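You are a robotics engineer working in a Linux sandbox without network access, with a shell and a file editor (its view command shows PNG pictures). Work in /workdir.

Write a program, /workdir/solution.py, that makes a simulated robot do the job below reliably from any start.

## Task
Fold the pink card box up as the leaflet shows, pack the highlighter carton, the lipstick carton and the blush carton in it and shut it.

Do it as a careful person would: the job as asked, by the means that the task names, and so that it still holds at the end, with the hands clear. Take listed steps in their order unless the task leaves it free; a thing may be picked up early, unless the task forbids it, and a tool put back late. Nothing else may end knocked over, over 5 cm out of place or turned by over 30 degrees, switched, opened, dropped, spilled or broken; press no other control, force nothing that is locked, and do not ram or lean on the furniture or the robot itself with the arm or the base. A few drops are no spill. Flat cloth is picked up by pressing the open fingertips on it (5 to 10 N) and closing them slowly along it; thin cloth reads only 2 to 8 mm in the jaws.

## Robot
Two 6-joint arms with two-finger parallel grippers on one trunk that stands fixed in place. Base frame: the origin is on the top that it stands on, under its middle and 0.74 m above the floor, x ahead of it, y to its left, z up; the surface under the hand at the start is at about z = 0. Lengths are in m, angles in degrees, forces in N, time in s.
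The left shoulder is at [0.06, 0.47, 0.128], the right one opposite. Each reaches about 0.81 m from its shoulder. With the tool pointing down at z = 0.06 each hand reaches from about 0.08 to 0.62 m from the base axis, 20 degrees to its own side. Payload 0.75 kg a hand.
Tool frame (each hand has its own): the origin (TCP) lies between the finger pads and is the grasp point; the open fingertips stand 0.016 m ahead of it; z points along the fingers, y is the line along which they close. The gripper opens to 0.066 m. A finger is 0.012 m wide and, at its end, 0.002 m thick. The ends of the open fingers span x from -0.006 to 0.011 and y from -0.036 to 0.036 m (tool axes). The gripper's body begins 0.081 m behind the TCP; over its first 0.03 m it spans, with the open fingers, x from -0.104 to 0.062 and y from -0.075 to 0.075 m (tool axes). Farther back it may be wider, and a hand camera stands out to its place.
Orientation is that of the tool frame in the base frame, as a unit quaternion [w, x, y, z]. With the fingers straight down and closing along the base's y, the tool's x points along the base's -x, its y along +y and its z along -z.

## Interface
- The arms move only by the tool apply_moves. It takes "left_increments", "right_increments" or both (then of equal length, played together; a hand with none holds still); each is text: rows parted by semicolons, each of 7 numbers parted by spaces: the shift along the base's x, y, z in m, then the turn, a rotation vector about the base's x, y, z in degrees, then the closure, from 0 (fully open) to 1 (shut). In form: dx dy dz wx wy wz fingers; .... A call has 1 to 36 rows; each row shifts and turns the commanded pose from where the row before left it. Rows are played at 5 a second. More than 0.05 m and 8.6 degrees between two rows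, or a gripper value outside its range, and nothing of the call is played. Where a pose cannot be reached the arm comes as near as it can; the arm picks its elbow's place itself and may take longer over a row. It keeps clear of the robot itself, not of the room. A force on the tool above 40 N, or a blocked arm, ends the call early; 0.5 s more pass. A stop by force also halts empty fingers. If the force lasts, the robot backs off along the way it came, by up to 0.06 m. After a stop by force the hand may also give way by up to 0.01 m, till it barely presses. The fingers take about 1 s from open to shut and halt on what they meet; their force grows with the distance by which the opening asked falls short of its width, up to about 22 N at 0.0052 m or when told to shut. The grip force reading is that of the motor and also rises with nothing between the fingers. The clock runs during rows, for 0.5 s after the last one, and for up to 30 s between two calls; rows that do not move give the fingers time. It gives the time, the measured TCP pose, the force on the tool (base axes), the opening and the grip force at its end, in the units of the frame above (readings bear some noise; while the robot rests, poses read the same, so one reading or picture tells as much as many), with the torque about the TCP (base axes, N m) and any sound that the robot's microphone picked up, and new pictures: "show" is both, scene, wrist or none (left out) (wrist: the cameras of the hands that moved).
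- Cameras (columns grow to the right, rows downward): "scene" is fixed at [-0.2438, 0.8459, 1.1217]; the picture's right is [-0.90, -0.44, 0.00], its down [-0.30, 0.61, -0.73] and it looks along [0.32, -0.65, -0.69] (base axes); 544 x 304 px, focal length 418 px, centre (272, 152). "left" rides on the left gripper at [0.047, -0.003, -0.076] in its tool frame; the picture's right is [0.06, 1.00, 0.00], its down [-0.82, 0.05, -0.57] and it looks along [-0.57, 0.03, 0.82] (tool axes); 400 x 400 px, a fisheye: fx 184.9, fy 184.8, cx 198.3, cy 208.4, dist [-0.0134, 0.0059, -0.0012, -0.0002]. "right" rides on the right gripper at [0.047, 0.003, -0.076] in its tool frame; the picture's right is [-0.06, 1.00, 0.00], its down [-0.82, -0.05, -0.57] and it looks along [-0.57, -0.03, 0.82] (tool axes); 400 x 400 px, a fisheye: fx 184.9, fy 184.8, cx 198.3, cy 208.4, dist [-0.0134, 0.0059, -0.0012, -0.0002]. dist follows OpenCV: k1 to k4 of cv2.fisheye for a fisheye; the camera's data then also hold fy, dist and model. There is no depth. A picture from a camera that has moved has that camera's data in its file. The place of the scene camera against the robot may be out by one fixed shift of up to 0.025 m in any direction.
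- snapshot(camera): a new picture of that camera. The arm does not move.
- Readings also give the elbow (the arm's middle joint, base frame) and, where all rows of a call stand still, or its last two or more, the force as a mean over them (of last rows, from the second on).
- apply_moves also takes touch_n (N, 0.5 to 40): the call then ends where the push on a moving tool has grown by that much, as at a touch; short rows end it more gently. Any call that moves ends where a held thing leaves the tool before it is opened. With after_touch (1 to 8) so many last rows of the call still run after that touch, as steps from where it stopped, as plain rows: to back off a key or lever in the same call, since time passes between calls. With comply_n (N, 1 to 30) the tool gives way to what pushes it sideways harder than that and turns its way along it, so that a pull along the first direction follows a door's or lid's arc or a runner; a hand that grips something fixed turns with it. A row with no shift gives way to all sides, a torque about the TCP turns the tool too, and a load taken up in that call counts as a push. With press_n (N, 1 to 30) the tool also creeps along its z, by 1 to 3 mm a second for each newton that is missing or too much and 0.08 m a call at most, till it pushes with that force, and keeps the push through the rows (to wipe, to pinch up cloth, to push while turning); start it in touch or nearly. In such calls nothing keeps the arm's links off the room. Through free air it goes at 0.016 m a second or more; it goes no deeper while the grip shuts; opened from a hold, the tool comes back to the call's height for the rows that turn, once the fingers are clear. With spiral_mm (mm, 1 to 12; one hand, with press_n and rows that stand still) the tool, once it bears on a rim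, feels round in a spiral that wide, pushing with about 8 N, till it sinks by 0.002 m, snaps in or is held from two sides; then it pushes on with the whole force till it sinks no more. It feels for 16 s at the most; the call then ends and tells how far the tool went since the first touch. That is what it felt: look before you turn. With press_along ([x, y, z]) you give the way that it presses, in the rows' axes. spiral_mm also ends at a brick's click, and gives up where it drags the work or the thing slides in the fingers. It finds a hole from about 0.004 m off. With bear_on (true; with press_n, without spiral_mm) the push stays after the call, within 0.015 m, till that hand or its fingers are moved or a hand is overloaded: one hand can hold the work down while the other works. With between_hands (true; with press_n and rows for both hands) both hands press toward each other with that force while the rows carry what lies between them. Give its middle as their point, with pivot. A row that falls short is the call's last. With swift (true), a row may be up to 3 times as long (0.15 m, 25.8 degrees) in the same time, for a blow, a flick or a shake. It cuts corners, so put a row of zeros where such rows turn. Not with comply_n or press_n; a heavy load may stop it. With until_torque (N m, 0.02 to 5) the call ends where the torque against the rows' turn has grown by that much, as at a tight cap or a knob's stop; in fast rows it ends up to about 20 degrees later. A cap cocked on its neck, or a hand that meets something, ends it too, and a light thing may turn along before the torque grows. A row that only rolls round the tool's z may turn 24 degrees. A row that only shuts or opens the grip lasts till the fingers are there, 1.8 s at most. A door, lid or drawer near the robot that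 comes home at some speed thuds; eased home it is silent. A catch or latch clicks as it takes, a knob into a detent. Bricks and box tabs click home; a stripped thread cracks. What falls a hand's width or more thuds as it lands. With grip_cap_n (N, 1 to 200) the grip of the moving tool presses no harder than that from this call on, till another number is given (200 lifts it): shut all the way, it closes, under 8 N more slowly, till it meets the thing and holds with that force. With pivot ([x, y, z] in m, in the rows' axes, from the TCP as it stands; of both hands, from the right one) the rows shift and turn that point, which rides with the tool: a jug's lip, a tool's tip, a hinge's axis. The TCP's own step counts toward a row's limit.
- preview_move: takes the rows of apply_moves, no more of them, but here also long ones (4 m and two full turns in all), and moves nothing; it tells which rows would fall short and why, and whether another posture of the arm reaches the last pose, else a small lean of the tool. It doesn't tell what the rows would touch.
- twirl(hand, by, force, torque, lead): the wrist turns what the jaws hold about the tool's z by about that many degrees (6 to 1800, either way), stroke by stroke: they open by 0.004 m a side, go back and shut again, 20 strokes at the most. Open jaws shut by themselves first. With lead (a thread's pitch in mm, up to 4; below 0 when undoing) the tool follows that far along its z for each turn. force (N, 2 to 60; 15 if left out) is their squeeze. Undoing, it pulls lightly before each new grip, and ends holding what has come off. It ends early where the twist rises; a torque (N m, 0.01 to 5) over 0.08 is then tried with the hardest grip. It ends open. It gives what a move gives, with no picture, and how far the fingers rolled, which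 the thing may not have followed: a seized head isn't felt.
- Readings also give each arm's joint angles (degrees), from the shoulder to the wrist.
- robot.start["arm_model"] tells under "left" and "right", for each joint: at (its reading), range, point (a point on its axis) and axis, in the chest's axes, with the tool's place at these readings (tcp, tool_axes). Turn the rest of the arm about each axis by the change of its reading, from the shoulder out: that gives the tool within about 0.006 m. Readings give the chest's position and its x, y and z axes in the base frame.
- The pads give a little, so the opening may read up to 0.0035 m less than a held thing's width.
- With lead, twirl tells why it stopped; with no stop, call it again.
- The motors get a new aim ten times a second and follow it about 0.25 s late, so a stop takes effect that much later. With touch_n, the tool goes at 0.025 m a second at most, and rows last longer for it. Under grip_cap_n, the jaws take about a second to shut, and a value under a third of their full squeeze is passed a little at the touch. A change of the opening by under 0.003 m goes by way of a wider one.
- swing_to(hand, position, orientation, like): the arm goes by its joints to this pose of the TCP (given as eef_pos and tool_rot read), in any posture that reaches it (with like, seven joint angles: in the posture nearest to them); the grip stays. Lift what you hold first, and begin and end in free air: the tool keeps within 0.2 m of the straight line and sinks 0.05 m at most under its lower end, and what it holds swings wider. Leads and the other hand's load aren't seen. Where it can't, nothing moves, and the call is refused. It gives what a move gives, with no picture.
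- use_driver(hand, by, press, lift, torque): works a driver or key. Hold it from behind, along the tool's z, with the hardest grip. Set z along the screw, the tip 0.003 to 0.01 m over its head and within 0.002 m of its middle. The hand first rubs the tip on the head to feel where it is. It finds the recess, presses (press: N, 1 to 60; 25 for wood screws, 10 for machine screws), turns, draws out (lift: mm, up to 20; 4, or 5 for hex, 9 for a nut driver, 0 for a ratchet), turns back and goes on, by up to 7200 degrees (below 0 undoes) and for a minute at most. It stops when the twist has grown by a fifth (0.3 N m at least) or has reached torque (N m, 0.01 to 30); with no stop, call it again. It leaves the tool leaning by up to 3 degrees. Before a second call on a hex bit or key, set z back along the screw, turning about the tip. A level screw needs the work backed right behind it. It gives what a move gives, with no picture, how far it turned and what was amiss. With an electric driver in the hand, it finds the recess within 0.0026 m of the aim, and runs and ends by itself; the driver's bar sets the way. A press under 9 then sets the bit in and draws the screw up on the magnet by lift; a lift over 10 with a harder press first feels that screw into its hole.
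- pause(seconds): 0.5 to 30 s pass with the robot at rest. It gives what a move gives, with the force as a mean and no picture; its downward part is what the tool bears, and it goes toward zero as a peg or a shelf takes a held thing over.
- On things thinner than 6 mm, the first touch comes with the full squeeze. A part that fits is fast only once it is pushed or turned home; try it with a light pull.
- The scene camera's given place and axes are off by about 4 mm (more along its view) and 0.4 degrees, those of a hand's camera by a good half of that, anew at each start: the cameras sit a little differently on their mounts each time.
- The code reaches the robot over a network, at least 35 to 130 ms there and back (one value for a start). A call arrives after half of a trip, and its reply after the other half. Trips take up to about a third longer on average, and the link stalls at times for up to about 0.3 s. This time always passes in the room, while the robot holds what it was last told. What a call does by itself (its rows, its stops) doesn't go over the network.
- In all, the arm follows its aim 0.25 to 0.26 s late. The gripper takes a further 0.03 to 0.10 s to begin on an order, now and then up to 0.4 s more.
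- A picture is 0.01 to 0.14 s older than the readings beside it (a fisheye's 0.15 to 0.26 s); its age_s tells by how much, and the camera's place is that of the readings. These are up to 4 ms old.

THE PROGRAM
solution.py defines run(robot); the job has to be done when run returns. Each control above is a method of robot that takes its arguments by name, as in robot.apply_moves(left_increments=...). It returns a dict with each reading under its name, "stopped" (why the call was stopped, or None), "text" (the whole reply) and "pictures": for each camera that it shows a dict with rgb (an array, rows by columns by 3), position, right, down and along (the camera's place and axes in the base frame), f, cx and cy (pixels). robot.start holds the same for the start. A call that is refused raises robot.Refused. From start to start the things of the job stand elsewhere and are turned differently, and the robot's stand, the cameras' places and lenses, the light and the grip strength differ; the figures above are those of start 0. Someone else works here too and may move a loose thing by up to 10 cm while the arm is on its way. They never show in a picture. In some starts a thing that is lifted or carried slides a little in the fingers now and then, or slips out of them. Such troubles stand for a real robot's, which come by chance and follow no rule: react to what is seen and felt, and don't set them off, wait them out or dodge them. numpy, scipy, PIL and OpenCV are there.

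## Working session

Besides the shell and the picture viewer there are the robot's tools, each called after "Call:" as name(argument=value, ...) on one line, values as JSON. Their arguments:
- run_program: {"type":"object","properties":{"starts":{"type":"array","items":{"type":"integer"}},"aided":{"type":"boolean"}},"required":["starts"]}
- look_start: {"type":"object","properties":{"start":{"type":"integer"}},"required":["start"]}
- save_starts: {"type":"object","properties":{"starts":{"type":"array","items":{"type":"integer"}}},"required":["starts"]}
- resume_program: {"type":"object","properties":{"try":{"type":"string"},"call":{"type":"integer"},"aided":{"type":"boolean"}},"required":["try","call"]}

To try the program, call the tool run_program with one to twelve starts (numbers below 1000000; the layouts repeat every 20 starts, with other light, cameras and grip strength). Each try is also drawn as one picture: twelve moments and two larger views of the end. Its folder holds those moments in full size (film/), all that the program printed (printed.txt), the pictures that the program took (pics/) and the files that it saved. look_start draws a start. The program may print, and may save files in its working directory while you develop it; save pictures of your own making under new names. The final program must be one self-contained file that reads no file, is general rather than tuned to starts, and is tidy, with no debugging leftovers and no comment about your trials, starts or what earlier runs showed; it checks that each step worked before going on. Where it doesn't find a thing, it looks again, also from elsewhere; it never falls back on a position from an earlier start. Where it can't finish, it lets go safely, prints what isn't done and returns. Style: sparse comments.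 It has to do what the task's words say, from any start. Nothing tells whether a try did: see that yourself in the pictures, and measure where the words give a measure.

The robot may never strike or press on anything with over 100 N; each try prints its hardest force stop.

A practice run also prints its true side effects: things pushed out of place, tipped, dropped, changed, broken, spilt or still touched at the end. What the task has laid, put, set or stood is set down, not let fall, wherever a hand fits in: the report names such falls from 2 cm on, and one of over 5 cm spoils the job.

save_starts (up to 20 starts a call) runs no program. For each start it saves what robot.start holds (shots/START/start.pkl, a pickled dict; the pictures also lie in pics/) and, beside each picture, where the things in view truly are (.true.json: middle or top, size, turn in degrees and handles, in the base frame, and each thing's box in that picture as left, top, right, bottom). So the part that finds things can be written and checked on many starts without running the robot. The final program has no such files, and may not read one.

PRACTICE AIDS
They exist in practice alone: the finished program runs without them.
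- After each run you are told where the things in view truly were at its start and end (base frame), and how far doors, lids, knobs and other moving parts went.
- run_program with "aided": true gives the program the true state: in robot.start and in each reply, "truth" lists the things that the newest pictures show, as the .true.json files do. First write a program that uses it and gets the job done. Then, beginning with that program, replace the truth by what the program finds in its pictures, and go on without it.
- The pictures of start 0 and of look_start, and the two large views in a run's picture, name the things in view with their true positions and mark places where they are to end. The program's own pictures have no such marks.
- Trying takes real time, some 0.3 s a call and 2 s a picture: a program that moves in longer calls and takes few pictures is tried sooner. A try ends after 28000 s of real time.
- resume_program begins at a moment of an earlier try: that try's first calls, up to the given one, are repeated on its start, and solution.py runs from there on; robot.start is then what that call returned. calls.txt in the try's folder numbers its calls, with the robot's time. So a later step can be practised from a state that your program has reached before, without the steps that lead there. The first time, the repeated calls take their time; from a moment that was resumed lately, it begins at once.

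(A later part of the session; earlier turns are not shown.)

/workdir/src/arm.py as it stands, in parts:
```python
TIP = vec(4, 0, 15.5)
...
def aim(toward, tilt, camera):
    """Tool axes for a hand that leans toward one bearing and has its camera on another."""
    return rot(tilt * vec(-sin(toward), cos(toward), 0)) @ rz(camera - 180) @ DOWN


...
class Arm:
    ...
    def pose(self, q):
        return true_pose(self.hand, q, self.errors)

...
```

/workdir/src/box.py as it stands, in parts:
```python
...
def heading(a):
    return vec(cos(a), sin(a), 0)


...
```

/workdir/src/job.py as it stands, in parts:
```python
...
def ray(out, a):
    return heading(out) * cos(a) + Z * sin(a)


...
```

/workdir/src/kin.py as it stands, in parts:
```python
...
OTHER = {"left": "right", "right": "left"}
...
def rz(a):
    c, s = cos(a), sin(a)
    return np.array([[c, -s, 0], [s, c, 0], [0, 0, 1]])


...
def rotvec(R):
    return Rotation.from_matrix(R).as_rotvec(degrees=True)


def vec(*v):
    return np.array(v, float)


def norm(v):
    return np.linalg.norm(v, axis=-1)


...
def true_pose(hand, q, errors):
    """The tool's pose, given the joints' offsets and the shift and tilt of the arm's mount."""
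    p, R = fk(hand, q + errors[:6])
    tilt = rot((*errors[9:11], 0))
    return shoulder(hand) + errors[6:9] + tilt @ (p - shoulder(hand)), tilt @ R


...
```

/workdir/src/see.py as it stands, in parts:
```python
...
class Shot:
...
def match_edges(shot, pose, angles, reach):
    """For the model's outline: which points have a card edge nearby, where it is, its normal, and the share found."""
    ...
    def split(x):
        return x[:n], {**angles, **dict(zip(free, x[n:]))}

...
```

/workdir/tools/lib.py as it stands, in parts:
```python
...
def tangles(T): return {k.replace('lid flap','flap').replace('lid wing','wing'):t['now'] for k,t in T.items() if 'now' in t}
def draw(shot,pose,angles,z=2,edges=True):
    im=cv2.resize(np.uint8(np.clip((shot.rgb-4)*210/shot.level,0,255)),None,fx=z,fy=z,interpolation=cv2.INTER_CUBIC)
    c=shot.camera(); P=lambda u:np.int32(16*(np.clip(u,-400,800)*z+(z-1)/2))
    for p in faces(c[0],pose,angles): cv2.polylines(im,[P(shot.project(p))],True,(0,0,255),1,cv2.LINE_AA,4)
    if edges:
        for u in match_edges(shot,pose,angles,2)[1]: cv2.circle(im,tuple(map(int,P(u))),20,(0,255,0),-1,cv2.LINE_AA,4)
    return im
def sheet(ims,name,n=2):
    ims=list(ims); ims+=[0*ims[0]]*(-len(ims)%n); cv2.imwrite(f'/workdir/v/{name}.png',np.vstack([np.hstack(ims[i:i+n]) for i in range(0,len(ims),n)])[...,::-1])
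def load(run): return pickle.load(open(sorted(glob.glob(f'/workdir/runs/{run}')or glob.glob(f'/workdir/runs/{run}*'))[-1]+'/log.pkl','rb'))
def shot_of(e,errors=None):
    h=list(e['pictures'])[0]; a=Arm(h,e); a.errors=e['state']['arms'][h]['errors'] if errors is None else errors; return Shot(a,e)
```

View /workdir/v/a.png

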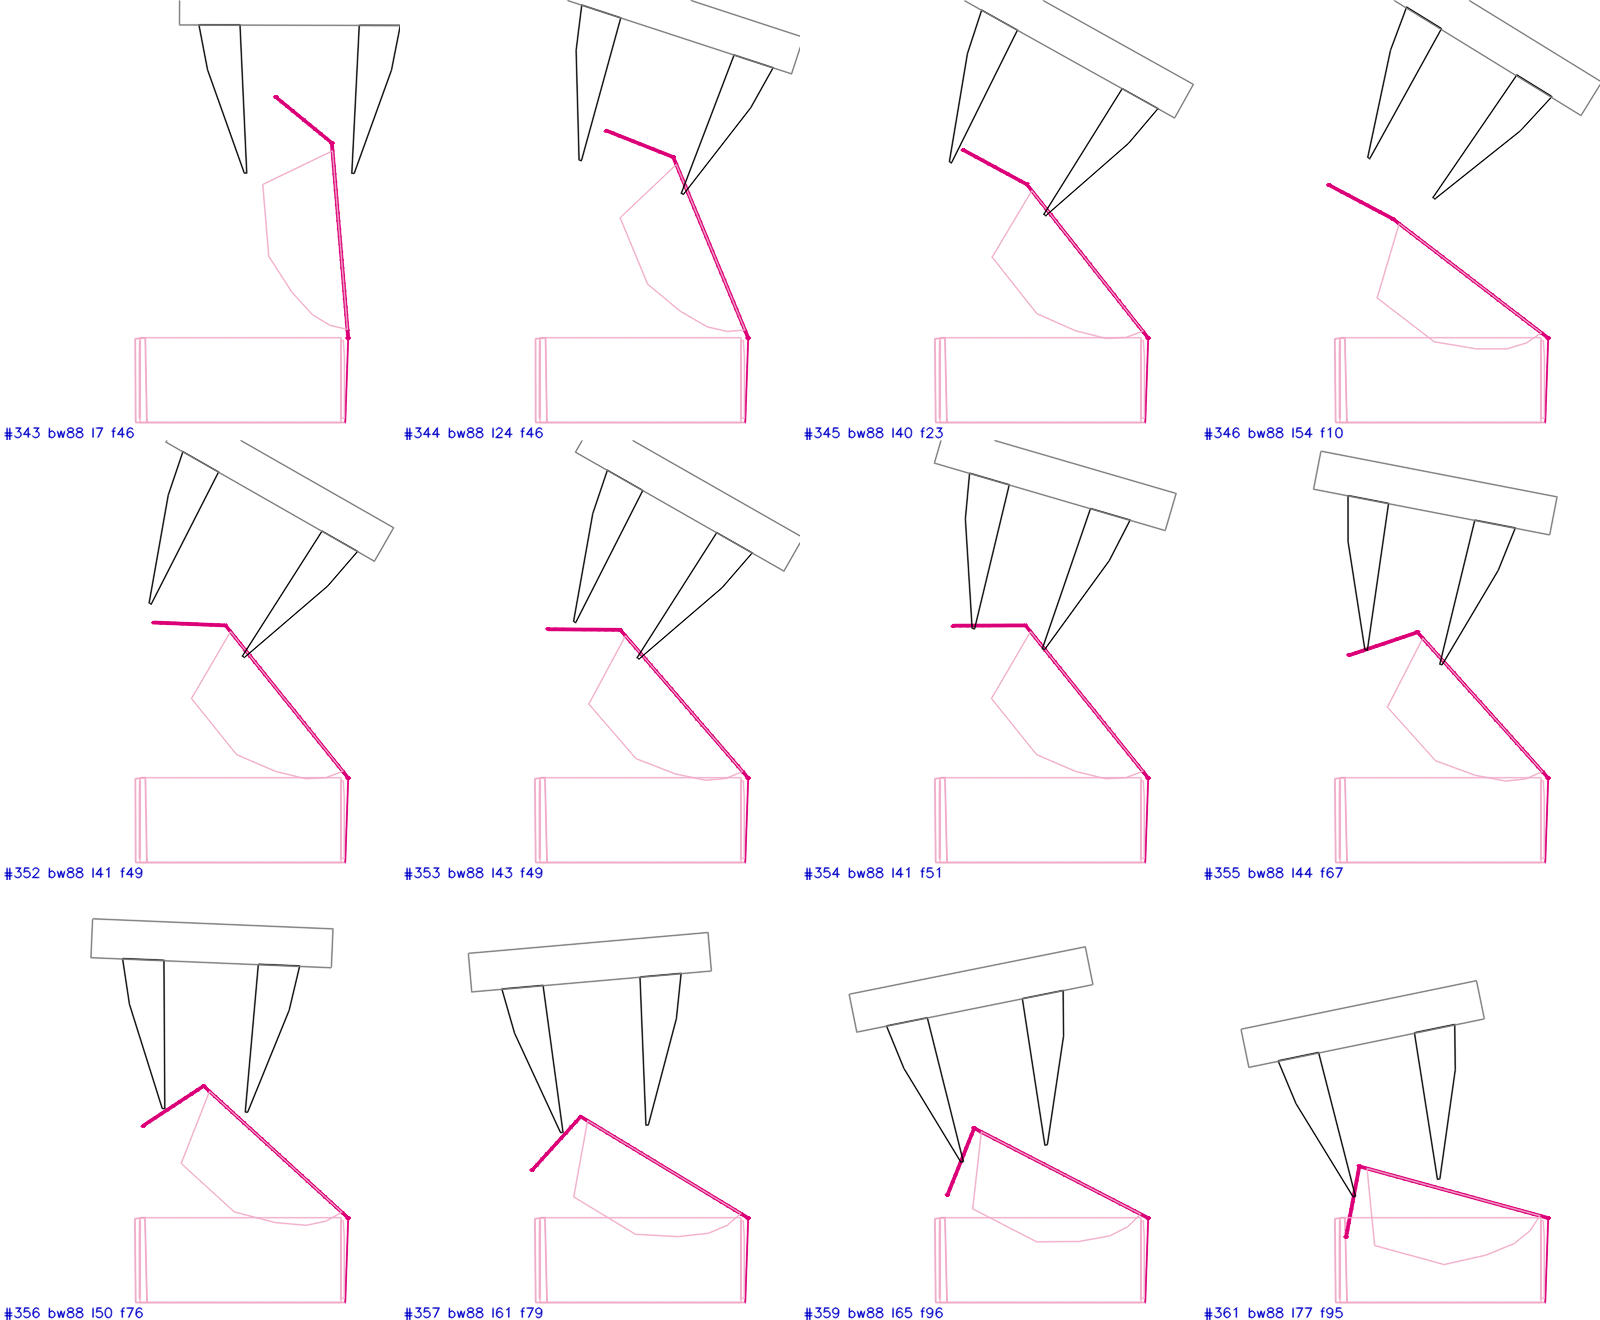

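```bash
cd /workdir; f(){ ./pr 036_start$1 120 | sed -n "/== $2 /,/== $3 /p" | grep -e ' pry ' -e ' hold ' -e == | sed 's/ pink.*)//' ; }; f 108 8 9; f 101 8 9 | head -14; f 106 2 3 | head -14; f 113 6 7 | head -14
```

```text
== 8 folding the right wing t=650
#235 hold |l[185 36 74] e[-0.3 -2. 0.9] F[0 -1 2]  
#236 hold |l[185.2 37.7 4.9] e[0.2 -0.3 1.9] F[-2 1 18]  lw=88
#237 hold |l[185.2 37.8 4.8] e[0.2 -0.2 1.8] F[1 -1 24]  
#238 pry |r[201.6 -138.2 7.1] e[1.6 1.2 2.1] F[-3 -5 1]  
#239 pry |r[203.2 -136. 5.4] e[3.2 3. 2.6] F[1 0 3]  
#240 pry |r[200.1 -139.6 0.7] e[0.1 0.3 0.1] F[1 3 8]  
#241 pry |r[200.6 -130. 1.9] e[0.6 -0.6 1.3] F[-3 -19 1] 
#242 pry |r[201. -129.4 6.6] e[1. -1.9 -6.3] F[2 -11 -4]  rw=7
#243 pry |r[179 -96 27] e[-20.8 18.8 -6.1] F[-4 -5 0]  rw=0
#244 pry |r[200 -140 11] e[0.4 -1.9 -3.1] F[5 6 -2]  
== -> False
== 8 folding the right wing t=697
#256 hold |l[187 39 72] e[1.7 0.7 -0.7] F[0 0 2]  
#257 hold |l[186.7 37.9 4.7] e[1.7 -0.1 1.7] F[1 -2 18]  
#258 hold |l[186.8 37.9 4.6] e[1.8 -0.1 1.6] F[-1 0 21]  
#259 hold |l[186.8 38. 4.6] e[1.8 0. 1.6] F[2 -2 27]  
#260 pry |r[202.2 -138.9 6.8] e[2.2 0.5 1.8] F[-4 -6 1]  
#261 pry |r[201.6 -137.8 5.2] e[1.6 0.4 2.4] F[-3 -3 1]  
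#262 pry |r[200.8 -136.4 2.3] e[0.8 0.7 1.7] F[-3 -4 1]  
#263 pry |r[200.8 -136. 0.6] e[0.8 0.2 1.3] F[-4 -6 2]  
#264 pry |r[200.8 -135.9 0.6] e[0.8 0.3 2. ] F[-1 -3 4]  
#265 pry |r[200.8 -135.8 0.6] e[0.8 0.4 2.7] F[0 -2 7]  
#266 pry |r[201.5 -131.4 0.9] e[1.5 -2. 3. ] F[-5 -21 4]  
#267 pry |r[201.8 -131. 3.6] e[1.8 -3.4 -6.6] F[4 -12 -5]  rw=4
#268 pry |r[202 -122 24] e[2. -7.8 -6.1] F[-1 -7 0]  rw=14
#269 pry |r[200.3 -140.9 7.4] e[0.3 -2.3 -4.3] F[5 7 -1]  rw=7
== -> True
== 9 raising the back wall t=748
== 8 folding the right wing t=634
#232 hold |l[185 38 72] e[-0.3 0.3 -1. ] F[1 -1 2]  
#233 hold |l[184.7 38.6 4.5] e[-0.3 0.6 1.5] F[-2 2 18]  lw=88
#234 hold |l[184.7 38.6 4.4] e[-0.3 0.6 1.4] F[-1 1 22]  
#235 pry |r[198.2 -137.4 4.5] e[-1.8 2. -0.5] F[-6 -5 1]  
#236 pry |r[199.8 -134. 4.3] e[-0.2 4.3 1.5] F[0 1 2]  
#237 pry |r[197.4 -136.8 1.1] e[-2.6 2.5 0.5] F[2 1 7]  
#238 pry |r[197.7 -130.4 1. ] e[-2.3 -1. 0.4] F[-6 -23 0]  
#239 pry |r[197.9 -129.7 7. ] e[-2.1 -2.1 -6. ] F[0 -13 -3]  rw=8
#240 pry |r[178 -97 26] e[-21.8 17.5 -6.7] F[-4 -6 -1]  rw=0
#241 pry |r[201 -141 11] e[1.1 -2.1 -3.7] F[6 8 -1]  
== -> False
== 8 folding the right wing t=680
#253 hold |l[186 38 72] e[1.4 0.1 -0.9] F[0 0 2]  
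== 2 raising the left side t=164
#56 hold |r[-1 -36 72] e[-0.8 1. -1.1] F[0 1 3]  
#57 hold |r[0.5 -37.1 4.8] e[0.5 -0.1 1.8] F[0 -1 21]  
#58 pry |l[15.8 148.4 6.6] e[0.8 -2.6 1.6] F[-2 4 1]  
#59 pry |l[14.5 151.1 1.5] e[-0.5 -0.7 -1.3] F[1 -2 3]  
#60 pry |l[14.5 151. 1.5] e[-0.5 -0.8 -0.6] F[-1 -2 10]  
#61 pry |l[14.4 143.6 1.7] e[-0.6 2.6 -0.4] F[-2 20 1]  
#62 pry |l[15 143 12] e[-0.2 3.7 -4.6] F[0 15 -3]  ls=12
#63 pry |l[10 116 39] e[-5.1 -6.7 -1.8] F[-1 4 -1]  ls=0
#64 pry |l[15 150 17] e[0.1 0.2 -1. ] F[2 -5 -1]  
== -> False
== 2 raising the left side t=210
#76 hold |r[0 -38 72] e[-0.2 -1.3 -1. ] F[0 1 2]  
#77 hold |r[0.1 -37. 4.6] e[0.1 -0. 1.6] F[-1 -1 20] 
== 6 folding the lid's flap t=494
#182 hold |r[139 26 74] e[-0.3 0.8 0.7] F[0 0 2]  
#183 hold |r[139.3 25. 5.3] e[0.3 0. 2.3] F[0 0 19]  
#184 hold |r[139.2 25.1 5.1] e[0.2 0.1 2.1] F[4 -2 33]  
#185 hold |r[139.2 25. 5.2] e[0.2 0. 2.2] F[1 -1 19]  
#186 hold |r[139.2 25.1 5.1] e[0.2 0.1 2.1] F[3 -1 33]  
#187 pry |l[291.9 34.6 5.9] e[-0.8 -0.4 0.9] F[4 1 0]  
#188 pry |l[290.7 34.3 3.7] e[-0.5 -0.7 0.9] F[4 2 1]  
#189 pry |l[289.6 33.8 1.7] e[0.1 -1.2 1.1] F[8 4 7]  
#190 pry |l[283.9 34. 1.7] e[1.2 -1. 1.1] F[0 0 0] ['stopped in row 9 (right hand): the force on the tool passed its lim
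== 6 folding the lid's flap t=548
#206 hold |r[139 27 75] e[0.1 1.8 1.9] F[1 0 2]  
#207 hold |r[140.1 25.5 4.9] e[1.1 0.5 1.9] F[1 1 20]  
#208 hold |r[140.1 25.6 4.9] e[1.1 0.6 1.9] F[3 0 27]  
```

```bash
cd /workdir; cat > tools/prys.py <<'E'
from lib import *
NAME={1:('right side',(15,-91),-90),2:('left side',(15,91),90),6:('flap',(240.7,35),0),7:('left wing',(200,87.2),90),8:('right wing',(200,-87.2),-90)}
out=[]
for pat in sys.argv[1:]:
  for d in sorted(glob.glob(f'/workdir/runs/{pat}*')):
    L=load(d.split('/')[-1]); G=[]
    for i,e in enumerate(L):
        if e['tag']=='pry':
            if L[i-1]['tag']!='pry': G.append([])
            G[-1].append(e)
    for g in G:
        n,hinge,o=NAME[g[0]['step']]; h=g[0]['moved'][0]; s='%s %-4s'%(n[:7],d.split('start')[1])
        for k,e in enumerate(g[-5:]):
            a=e['state']['arms'][h]; b=e['state']['box']; p,R=true_pose(h,a['q'],a['errors']); Rb=rz(-b[2]); t=Rb@(p+R@a['last'][3]-vec(*b[:2],0))-vec(*hinge,1.2); A=tangles(e['T'])[n]; F=Rb@a['force']
            s+=' |'+('z%.1f F%2.0f'%(t[2]+1.2,F[2]) if k==0 else 'a%2.0f'%A if k==4 else 'a%2.0f r%.0f n%4.1f F%2.0f,%2.0f'%(A,t@ray(o,A),t@ray(o,A+90)+1.2,F@heading(o),F[2]))
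        out.append(s)
print('\n'.join(sorted(out)))
E
sed -i 's/^NAME=/ray=lambda o,a: heading(o)*cos(a)+Z*sin(a)\nNAME=/' tools/prys.py; ./py tools/prys.py 035 036
```

```text
Traceback (most recent call last):
  File "/workdir/tools/prys.py", line 15, in <module>
    a=e['state']['arms'][h]; b=e['state']['box']; p,R=true_pose(h,a['q'],a['errors']); Rb=rz(-b[2]); t=Rb@(p+R@a['last'][3]-vec(*b[:2],0))-vec(*hinge,1.2); A=tangles(e['T'])[n]; F=Rb@a['force']
                                                                                                               ~^^^^^^^^
KeyError: 'last'
```

```bash
cd /workdir; sed -i "s/R@a\['last'\]\[3\]/R@fingertip(66,np.sign((Rb@R)[:,1]@heading(o)))/; s/if e\['tag'\]=='pry':/if e['tag']=='pry' and e['step'] in NAME:/" tools/prys.py; ./py tools/prys.py 035 036
```

```text
flap 0    |z2.1 F 7 |a 0 r44 n 2.0 F26,-2 |a 9 r44 n 2.2 F21,-4 |a30 r44 n 2.3 F25, 8 |a12
flap 10   |z0.7 F11 |a 0 r43 n 1.0 F25,-2 |a10 r42 n 1.3 F21,-4 |a36 r43 n 2.2 F25,10 |a15
flap 101  |z1.0 F10 |a-0 r43 n 1.0 F25,-0 |a10 r43 n 1.2 F21,-4 |a33 r43 n 1.8 F25, 7 |a13
flap 106  |z1.2 F 5 |a 0 r42 n 1.3 F23,-0 |a12 r42 n 1.9 F21,-3 |a35 r43 n 2.7 F24, 9 |a14
flap 108  |z1.0 F 7 |a 0 r43 n 0.8 F26,-1 |a11 r43 n 1.2 F20,-4 |a34 r43 n 2.1 F26,10 |a14
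flap 109  |z1.5 F 6 |a 0 r44 n 1.5 F31, 0 |a 7 r44 n 1.5 F22,-5 |a31 r44 n 1.8 F27,10 |a12
flap 113  |z1.6 F 5 |a 0 r42 n 1.6 F25,-1 |a11 r42 n 2.1 F20,-4 |a36 r43 n 3.0 F23, 8 |a14
flap 113  |z5.9 F 0 |a 0 r50 n 3.7 F 4, 1 |a 0 r49 n 1.7 F 8, 7 |a-0 r43 n 1.7 F-0, 0
flap 115  |z0.8 F 7 |a-0 r43 n 1.0 F25, 4 |a 9 r43 n 1.3 F20,-4 |a34 r43 n 1.9 F24,10 |a14
left si 0    |z2.1 F 5 |a 0 r53 n 1.8 F23, 4 |a10 r53 n 1.7 F15,-4 |a38 r53 n 1.2 F22,10 |a13
left si 10   |z1.1 F 4 |a 0 r52 n 1.3 F21, 0 |a11 r52 n 1.2 F15,-5 |a41 r52 n 1.1 F20, 9 |a16
left si 101  |z1.3 F 5 |a 0 r53 n 0.9 F20, 6 |a 9 r52 n 0.9 F14,-5 |a39 r53 n 1.0 F22,10 |a15
left si 106  |z1.3 F 5 |a 0 r52 n 1.2 F21, 5 |a12 r53 n 0.7 F14,-4 |a48 r50 n-3.1 F11, 3 |a24
left si 106  |z1.5 F10 |a 0 r53 n 1.7 F20, 1 |a12 r53 n 1.6 F15,-3 |a 0 r25 n38.6 F 4,-1 |a 0
left si 108  |z0.9 F10 |a 0 r53 n 0.8 F21, 7 |a10 r53 n 0.8 F15,-4 |a39 r53 n 0.6 F23,11 |a15
left si 109  |z1.5 F 6 |a 0 r53 n 1.5 F21, 1 |a10 r53 n 1.5 F15,-5 |a42 r53 n 1.0 F23,11 |a16
left si 113  |z1.5 F 5 |a 0 r52 n 1.6 F20, 2 |a11 r52 n 1.5 F13,-4 |a41 r53 n 1.4 F21,10 |a15
left si 115  |z1.1 F 5 |a 0 r53 n 1.1 F22, 6 |a 8 r52 n 0.9 F15,-5 |a39 r52 n 0.5 F25,12 |a13
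left si 17   |z0.9 F 8 |a 0 r52 n 0.9 F22, 7 |a11 r52 n 1.0 F14,-3 |a38 r52 n 0.9 F23, 8 |a13
left si 2    |z1.4 F12 |a 0 r52 n 1.3 F21,12 |a11 r52 n 1.4 F15,-4 |a40 r52 n 1.7 F23,10 |a15
left si 8    |z1.2 F 4 |a 0 r53 n 1.0 F18, 6 |a11 r53 n 0.8 F15,-4 |a12 r35 n30.2 F 4, 0 |a12
left wi 0    |z1.8 F 6 |a 1 r44 n 1.1 F22, 3 |a 6 r44 n 1.2 F12,-6 |a34 r44 n 1.0 F20, 6 |a13
left wi 10   |z0.7 F 7 |a 1 r44 n 0.4 F21, 6 |a 7 r44 n 0.4 F13,-4 |a33 r43 n 0.9 F20, 6 |a13
left wi 101  |z1.0 F 5 |a 1 r44 n 0.1 F19, 1 |a 6 r44 n 0.2 F12,-4 |a34 r44 n 0.3 F20, 6 |a14
left wi 106  |z1.2 F 6 |a 0 r45 n 1.2 F21, 2 |a 6 r44 n 1.0 F14,-5 |a 6 r10 n26.6 F 6, 0 |a 6
left wi 108  |z1.1 F 6 |a 0 r43 n 0.8 F23, 3 |a 6 r43 n 0.7 F13,-5 |a37 r44 n 1.3 F20, 6 |a12
left wi 109  |z1.4 F 6 |a 1 r45 n 0.9 F21, 1 |a 8 r45 n 0.5 F16,-3 |a33 r44 n 0.7 F21, 6 |a11
left wi 113  |z1.5 F 4 |a 1 r44 n 0.9 F20, 9 |a10 r44 n 1.0 F15,-4 |a34 r44 n 1.0 F21, 6 |a12
left wi 115  |z0.8 F 7 |a 1 r44 n 0.2 F18, 6 |a 7 r44 n 0.6 F14,-4 |a35 r44 n-0.2 F19, 6 |a13
right s 0    |z0.1 F 7 |a 0 r53 n-0.3 F23, 4 |a 9 r52 n 0.2 F15,-5 |a36 r52 n-0.1 F24,10 |a13
right s 10   |z1.1 F 6 |a 0 r52 n 0.7 F22, 5 |a 9 r52 n 0.7 F14,-5 |a35 r52 n 1.0 F25, 9 |a13
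right s 101  |z1.2 F 5 |a-0 r53 n 1.1 F24, 5 |a 9 r53 n 0.7 F14,-4 |a37 r53 n 0.8 F25, 9 |a15
right s 106  |z1.1 F 7 |a 0 r52 n 1.0 F19, 3 |a10 r52 n 1.2 F13,-5 |a10 r34 n30.1 F 4, 0 |a10
right s 108  |z0.8 F 7 |a 0 r53 n 1.0 F18, 4 |a10 r53 n 1.1 F15,-4 |a39 r52 n 0.8 F23,11 |a13
right s 109  |z0.6 F10 |a-0 r52 n 0.7 F20, 7 |a10 r52 n 0.6 F15,-6 |a37 r52 n 0.7 F24,10 |a13
right s 113  |z0.6 F 8 |a 0 r52 n 0.6 F21, 6 |a 8 r52 n 0.3 F13,-5 |a35 r52 n 1.1 F25, 9 |a13
right s 115  |z0.7 F12 |a 0 r52 n 0.6 F21, 1 |a10 r52 n 0.9 F14,-5 |a40 r52 n 1.0 F24,10 |a15
right s 17   |z1.4 F 4 |a 0 r53 n 1.2 F23,-1 |a11 r53 n 1.1 F16,-4 |a44 r53 n 1.2 F21,11 |a14
right s 2    |z0.5 F 6 |a 0 r53 n 0.3 F22, 8 |a 9 r52 n 0.6 F14,-5 |a39 r52 n 0.3 F25,10 |a14
right s 8    |z0.6 F10 |a 0 r52 n 1.0 F24, 4 |a 8 r52 n 1.1 F13,-3 |a37 r52 n 1.2 F25,12 |a13
right w 0    |z-0.3 F 4 |a 0 r44 n-0.0 F19,-0 |a 7 r43 n-0.1 F12,-4 |a35 r43 n 0.3 F20, 6 |a12
right w 10   |z0.1 F 8 |a 0 r45 n-0.4 F22, 2 |a 6 r44 n-0.4 F16,-4 |a35 r43 n 0.2 F22, 7 |a14
right w 101  |z0.9 F 5 |a-0 r44 n 0.3 F21,10 |a 7 r44 n 0.5 F13,-4 |a 7 r11 n24.2 F 7,-1 |a 7
right w 101  |z1.1 F 7 |a 0 r43 n 1.0 F23, 0 |a 8 r43 n 1.0 F13,-3 |a 0 r10 n26.2 F 6,-1 |a 0
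right w 106  |z0.6 F 8 |a 0 r45 n-0.1 F18, 4 |a 6 r45 n-0.0 F14,-3 |a30 r44 n 0.4 F21, 5 |a11
right w 108  |z0.6 F 7 |a 0 r44 n 0.9 F21, 4 |a 4 r44 n 0.8 F12,-5 |a14 r39 n15.0 F 7, 0 |a 7
right w 108  |z0.7 F 8 |a 0 r43 n 1.7 F19, 1 |a 7 r43 n 1.7 F11,-4 |a 0 r8 n26.8 F 5,-0 |a 0
right w 109  |z0.4 F 7 |a 0 r45 n 0.2 F21, 5 |a 6 r44 n 0.2 F14,-4 |a30 r44 n 0.6 F22, 6 |a11
right w 113  |z0.5 F10 |a 0 r43 n 0.5 F20, 5 |a 6 r43 n 0.6 F13,-4 |a10 r27 n21.6 F 6, 2 |a 8
right w 115  |z0.4 F 4 |a 0 r45 n 0.1 F19, 7 |a 6 r44 n 0.2 F14,-4 |a32 r43 n 0.4 F20, 5 |a11
```

```bash
cd /workdir; cat > /tmp/a.py <<'E'
from lib import *
out=[]
for d in sorted(glob.glob(f'/workdir/runs/{sys.argv[1]}*')):
    L=load(d.split('/')[-1]); G=[]
    for i,e in enumerate(L):
        if e['tag']=='pry':
            if L[i-1]['tag']!='pry': G.append([[x for x in L[i-5:i] if x['tag']=='hold'][1:]])
            G[-1].append(e)
    for g in G:
        h=OTHER[g[1]['moved'][0]]; T=lambda e:np.array(e['T']['pink card box']['centre'][:2])*1000
        out.append('%d %s hold %s | '%(g[1]['step'],d[-3:],' '.join('%d>%d'%(-e['state']['arms'][h]['push'][2],e[h+'_contact_force'][2]) for e in g[0]))+' '.join('%d/%d'%(norm(np.array(e[h+'_contact_force'])),e[h+'_contact_force'][2]) for e in g[-4:-1])+' moved %.1f'%norm(T(g[-1])-T(g[1])))
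print('\n'.join(sorted(out)))
E
./py /tmp/a.py 036
```

```text
1 101 hold 14>22 | 24/24 25/25 26/25 moved 0.0
1 106 hold 14>20 | 25/25 23/22 22/22 moved 0.0
1 108 hold 14>21 | 23/23 23/23 24/23 moved 1.0
1 109 hold 14>17 18>23 | 27/27 27/26 28/27 moved 0.0
1 113 hold 14>21 | 25/24 24/24 27/26 moved 1.0
1 115 hold 14>15 19>19 23>23 | 30/30 28/28 28/28 moved 1.0
2 101 hold 14>17 18>23 | 27/27 27/27 26/26 moved 0.0
2 106 hold 14>20 | 22/22 24/23 22/22 moved 1.0
2 106 hold 14>21 | 24/23 24/24 21/21 moved 1.0
2 108 hold 14>20 | 22/22 22/22 23/23 moved 0.0
2 109 hold 14>18 17>23 | 27/26 25/25 25/25 moved 2.2
2 113 hold 14>18 17>25 | 26/26 25/25 26/25 moved 1.0
2 115 hold 14>19 17>23 | 27/27 28/27 29/28 moved 1.0
6 101 hold 18>18 28>28 | 36/36 34/34 32/32 moved 2.8
6 106 hold 18>25 22>25 26>30 | 35/34 32/32 32/32 moved 2.8
6 108 hold 18>19 27>28 | 34/33 32/32 31/30 moved 2.8
6 109 hold 18>21 25>28 | 36/35 35/34 32/32 moved 1.4
6 113 hold 18>18 27>33 25>18 34>32 | 34/34 34/34 33/33 moved 2.0
6 113 hold 18>20 26>27 | 35/35 31/31 31/31 moved 3.6
6 115 hold 18>21 25>26 28>29 | 35/35 33/33 33/33 moved 3.2
7 101 hold 15>19 19>24 | 26/26 25/25 26/26 moved 0.0
7 106 hold 15>19 19>23 | 27/27 25/25 26/26 moved 1.4
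7 108 hold 15>17 21>27 | 27/26 28/27 26/26 moved 1.0
7 109 hold 15>19 20>22 | 25/25 24/24 25/25 moved 1.0
7 113 hold 15>19 20>20 23>21 26>24 | 28/28 28/28 28/27 moved 0.0
7 115 hold 15>20 18>22 | 25/25 25/25 23/23 moved 1.0
8 101 hold 15>17 21>22 | 27/27 26/26 26/26 moved 1.0
8 101 hold 15>18 20>22 | 25/25 25/25 26/26 moved 1.0
8 106 hold 15>19 20>25 | 26/26 26/25 27/26 moved 1.0
8 108 hold 15>17 21>21 24>26 | 28/28 29/29 29/29 moved 0.0
8 108 hold 15>17 21>23 | 27/26 26/25 25/25 moved 1.0
8 109 hold 15>17 21>21 23>23 | 27/27 29/28 29/29 moved 0.0
8 113 hold 15>18 20>25 | 27/27 26/26 25/25 moved 1.0
8 115 hold 15>19 19>26 | 27/27 24/23 26/25 moved 1.4
```

```bash
cd /workdir; cat > exp/g1.py <<'E'
def main(job,steps):
    arm=job.arms['right']; p0,R0=arm.command; texts=set()
    def ok(at,R):
        p=at-R@TIP; hi=p+100*Z
        rows=' '.join('%.5f'%v for v in (*(hi-p0)/1000,*rotvec(R@R0.T),0))+';0 0 -0.1 0 0 0 0'
        t=job.robot.preview_move(right_increments=rows)['text']; texts.add(t[:200])
        return 'B' if 'body' in t else 'x' if 'row 2' in t else '.'
    for b in (120,90,60):
      for r in (110,135,160,185):
        at=vec(60,-470,8)+r*heading(b); s='%3d %d '%(b,r)
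        for tilt in (0,15):
            s+=' | '+''.join(ok(at,aim(b,tilt,c)) for c in (90,135,180,225,270,315,350))
        print(s)
    print(list(texts)[:5])
E
./mk g1
```

```text
steps 0 None
```

Call:
run_program(starts=[101], aided=true)

```text
start 101: the program ran to its end; ended at 18 s after 174 calls; force stops 0; side effects: none; picture: runs/037_start101/film.png
truly, at the start (base frame, m): pink card box middle [0.165, -0.074, 0.001], turned -75.0 degrees; highlighter carton middle [0.281, -0.303, 0.017], turned 101.0 degrees; pink card box inside top [0.167, -0.074, 0.003], turned -75.0 degrees; lipstick carton middle [0.193, -0.311, 0.019], turned 90.0 degrees; blush carton middle [0.105, -0.319, 0.017], turned 87.0 degrees; white wash cloth middle [0.305, -0.492, 0.019], its own corners [[0.377, -0.445, 0.003], [0.37, -0.555, 0.003], [0.236, -0.451, 0.003], [0.378, -0.417, 0.013]], 36% lying open; narrow work board middle [0.193, -0.311, 0.004], turned 95.0 degrees; pink card box right back ear middle [0.284, -0.164, 0.001], turned to 0.0 degrees (shut 90.0, open 0.0); pink card box right lid wing middle [0.369, -0.13, 0.001], turned to 0.0 degrees (shut 90.0, open 0.0); pink card box right side middle [0.196, -0.188, 0.001], turned to -0.0 degrees (shut 90.0, open 0.0); pink card box right front ear middle [0.107, -0.212, 0.001], turned to -0.0 degrees (shut 90.0, open 0.0); lilac tray middle [0.44, -0.755, 0.018], turned -90.0 degrees; pink card box back wall middle [0.254, -0.051, 0.001], turned to -0.0 degrees (shut 90.0, open 0.0); pink card box lid middle [0.339, -0.028, 0.001], turned to -0.0 degrees (shut 90.0, open 0.0)
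truly, at the end (base frame, m): pink card box middle [0.165, -0.074, 0.001], turned -75.0 degrees; highlighter carton middle [0.281, -0.303, 0.017], turned 101.0 degrees; pink card box inside top [0.167, -0.074, 0.003], turned -75.0 degrees; lipstick carton middle [0.193, -0.311, 0.019], turned 90.0 degrees; blush carton middle [0.105, -0.319, 0.017], turned 87.0 degrees; narrow work board middle [0.193, -0.311, 0.004], turned 95.0 degrees; pink card box right side middle [0.196, -0.188, 0.001], turned to -0.0 degrees (shut 90.0, open 0.0); pink card box right back ear middle [0.284, -0.164, 0.001], turned to 0.0 degrees (shut 90.0, open 0.0); pink card box right front ear middle [0.107, -0.212, 0.001], turned to -0.0 degrees (shut 90.0, open 0.0); pink card box right lid wing middle [0.369, -0.13, 0.001], turned to 0.0 degrees (shut 90.0, open 0.0); white wash cloth middle [0.305, -0.492, 0.019], its own corners [[0.377, -0.445, 0.003], [0.37, -0.555, 0.003], [0.236, -0.451, 0.003], [0.378, -0.417, 0.013]], 36% lying open; pink card box left lid wing middle [0.314, 0.076, 0.001], turned to 0.0 degrees (shut 90.0, open 0.0); pink card box left back ear middle [0.223, 0.063, 0.001], turned to 0.0 degrees (shut 90.0, open 0.0); pink card box back wall middle [0.254, -0.051, 0.001], turned to -0.0 degrees (shut 90.0, open 0.0); pink card box front wall middle [0.076, -0.098, 0.001], turned to -0.0 degrees (shut 90.0, open 0.0); pink card box lid middle [0.339, -0.028, 0.001], turned to -0.0 degrees (shut 90.0, open 0.0)
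truly, parts that move: pink card box right back ear turns from 90 (shut) to 0 (open) degrees: 0 at the start, 0 to 0 on the way, 0 at the end; pink card box right lid wing turns from 90 (shut) to 0 (open) degrees: 0 at the start, 0 to 0 on the way, 0 at the end; pink card box right side turns from 90 (shut) to 0 (open) degrees: -0 at the start, -0 to -0 on the way, -0 at the end; pink card box right front ear turns from 90 (shut) to 0 (open) degrees: -0 at the start, -0 to -0 on the way, -0 at the end; pink card box back wall turns from 90 (shut) to 0 (open) degrees: -0 at the start, -0 to -0 on the way, -0 at the end; pink card box lid turns from 90 (shut) to 0 (open) degrees: -0 at the start, -0 to -0 on the way, -0 at the end; pink card box left lid wing turns from 90 (shut) to 0 (open) degrees: 0 at the start, 0 to 0 on the way, 0 at the end; pink card box left back ear turns from 90 (shut) to 0 (open) degrees: 0 at the start, 0 to 0 on the way, 0 at the end
```

```bash
cd /workdir; ./pr 037 1200 | tail -16
```

```text
#5 park |r[260 -279 160] e[-0.2 0.7 0.1] F[3 3 1]  
#6 anchor  
120 110  | .BBBBBB | .BBBBBB
120 135  | .BBBBBB | ..BBB.B
120 160  | ..BB..B | ..B....
120 185  | ....... | .......
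 90 110  | .BBBBBB | .BBBBBB
 90 135  | .BBB.BB | .BBB.BB
 90 160  | .BB..BB | .......
 90 185  | ....... | .......
 60 110  | BBBBBBB | BBBBBBB
 60 135  | BBBBBBB | .BB..BB
 60 160  | .BB..BB | ..B....
 60 185  | ....... | .......
["right hand would fall short: row 2 (row 2: the arm would meet the robot's body; short by 0.073 m and 0.0 degrees; no clear posture reaches the last pose from here)", "right hand would fall short: row 2 (row 2: the arm would meet the robot's body; short by 0.069 m and 0.0 degrees; no clear posture reaches the last pose from here)", "right hand would fall short: row 2 (row 2: the arm would meet the robot's body; short by 0.078 m and 0.0 degrees; no clear posture reaches the last pose from here)", 'right hand would fall short: row 1, 2 (row 1: joint 6 at its end (1 is at the shoulder); short by 0.049 m and 15.0 degrees; no clear posture reaches the last pose from here)', "right hand would fall short: row 2 (row 2: the arm would meet the robot's body; short by 0.075 m and 0.0 degrees; no clear posture reaches the last pose from here)"]
t=8 real 40
```

```bash
cd /workdir; cat > /tmp/a.py <<'E'
from lib import *
out={}; ims=[]
for d in sorted(glob.glob(f'/workdir/runs/036*')):
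    L=load(d.split('/')[-1])
    for e in L:
        V=[v for v in e.get('vision',[]) if v[0]=='bare_share']
        if not V or (d.endswith('115') and e['n']>345): continue
        s=shot_of(e); pose,A=V[0][1]
        f=lambda p:match_edges(s,p,A,5)[3]
        sh=[[f(pose+vec(*(k*heading(b+pose[2]))[:2],0)) for b in (0,90,180,270)] for k in(15,)]
        out.setdefault((e['step'],e['tag']),[]).append('%.2f/%.2f'%(f(pose),max(sh[0])))
        if d.endswith('106'): ims.append(draw(s,pose,A,1)[:260])
for k in sorted(out): print(k,*out[k][:9])
sheet(ims[:16],'a',4)
E
./py /tmp/a.py
```

```text
(1, 'hold') 0.99/0.79 0.99/0.80 0.97/0.72 0.98/0.80 0.97/0.72 0.99/0.83 0.98/0.81 0.97/0.71 0.99/0.82
(2, 'hold') 0.87/0.70 0.82/0.67 0.66/0.53 0.84/0.68 0.89/0.72 0.92/0.70 0.83/0.70
(3, 'grip') 0.91/0.60 0.90/0.56 0.92/0.49 0.91/0.51 0.93/0.57 0.91/0.53
(3, 'hold') 0.91/0.49 0.79/0.66 0.93/0.52 0.91/0.53 0.92/0.54 0.77/0.61
(4, 'grip') 0.92/0.69 0.92/0.55 0.93/0.60 0.94/0.57 0.92/0.58 0.92/0.68
(4, 'hold') 0.95/0.45 0.95/0.54 0.96/0.47 0.91/0.43 0.94/0.50 0.93/0.50
(5, 'grip') 0.92/0.71 0.95/0.65 0.89/0.65 0.93/0.70 0.93/0.65 0.94/0.68
(6, 'grip') 0.73/0.58 0.71/0.70 0.75/0.59 0.78/0.65 0.72/0.51 0.67/0.60 0.74/0.58
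(6, 'hold') 0.91/0.36 0.87/0.35 0.91/0.36 0.89/0.33 0.93/0.38 0.93/0.38 0.92/0.38
(7, 'grip') 0.64/0.71 0.80/0.86 0.84/0.71 0.87/0.67 0.69/0.61 0.76/0.64
(7, 'hold') 0.95/0.47 1.00/0.48 0.98/0.48 0.94/0.46 0.98/0.46 0.98/0.47
(8, 'hold') 1.00/0.49 1.00/0.52 0.99/0.54 1.00/0.50 0.99/0.56 1.00/0.49 1.00/0.51 1.00/0.51
(9, 'grip') 0.93/0.79 0.78/0.62 0.86/0.73 0.81/0.65 0.93/0.75 0.88/0.73
(9, 'hold') 0.86/0.63 0.82/0.61 0.86/0.64 0.86/0.62 0.87/0.64 0.83/0.60
(13, 'shut') 0.99/0.54 0.97/0.53 0.88/0.52 0.98/0.59
```

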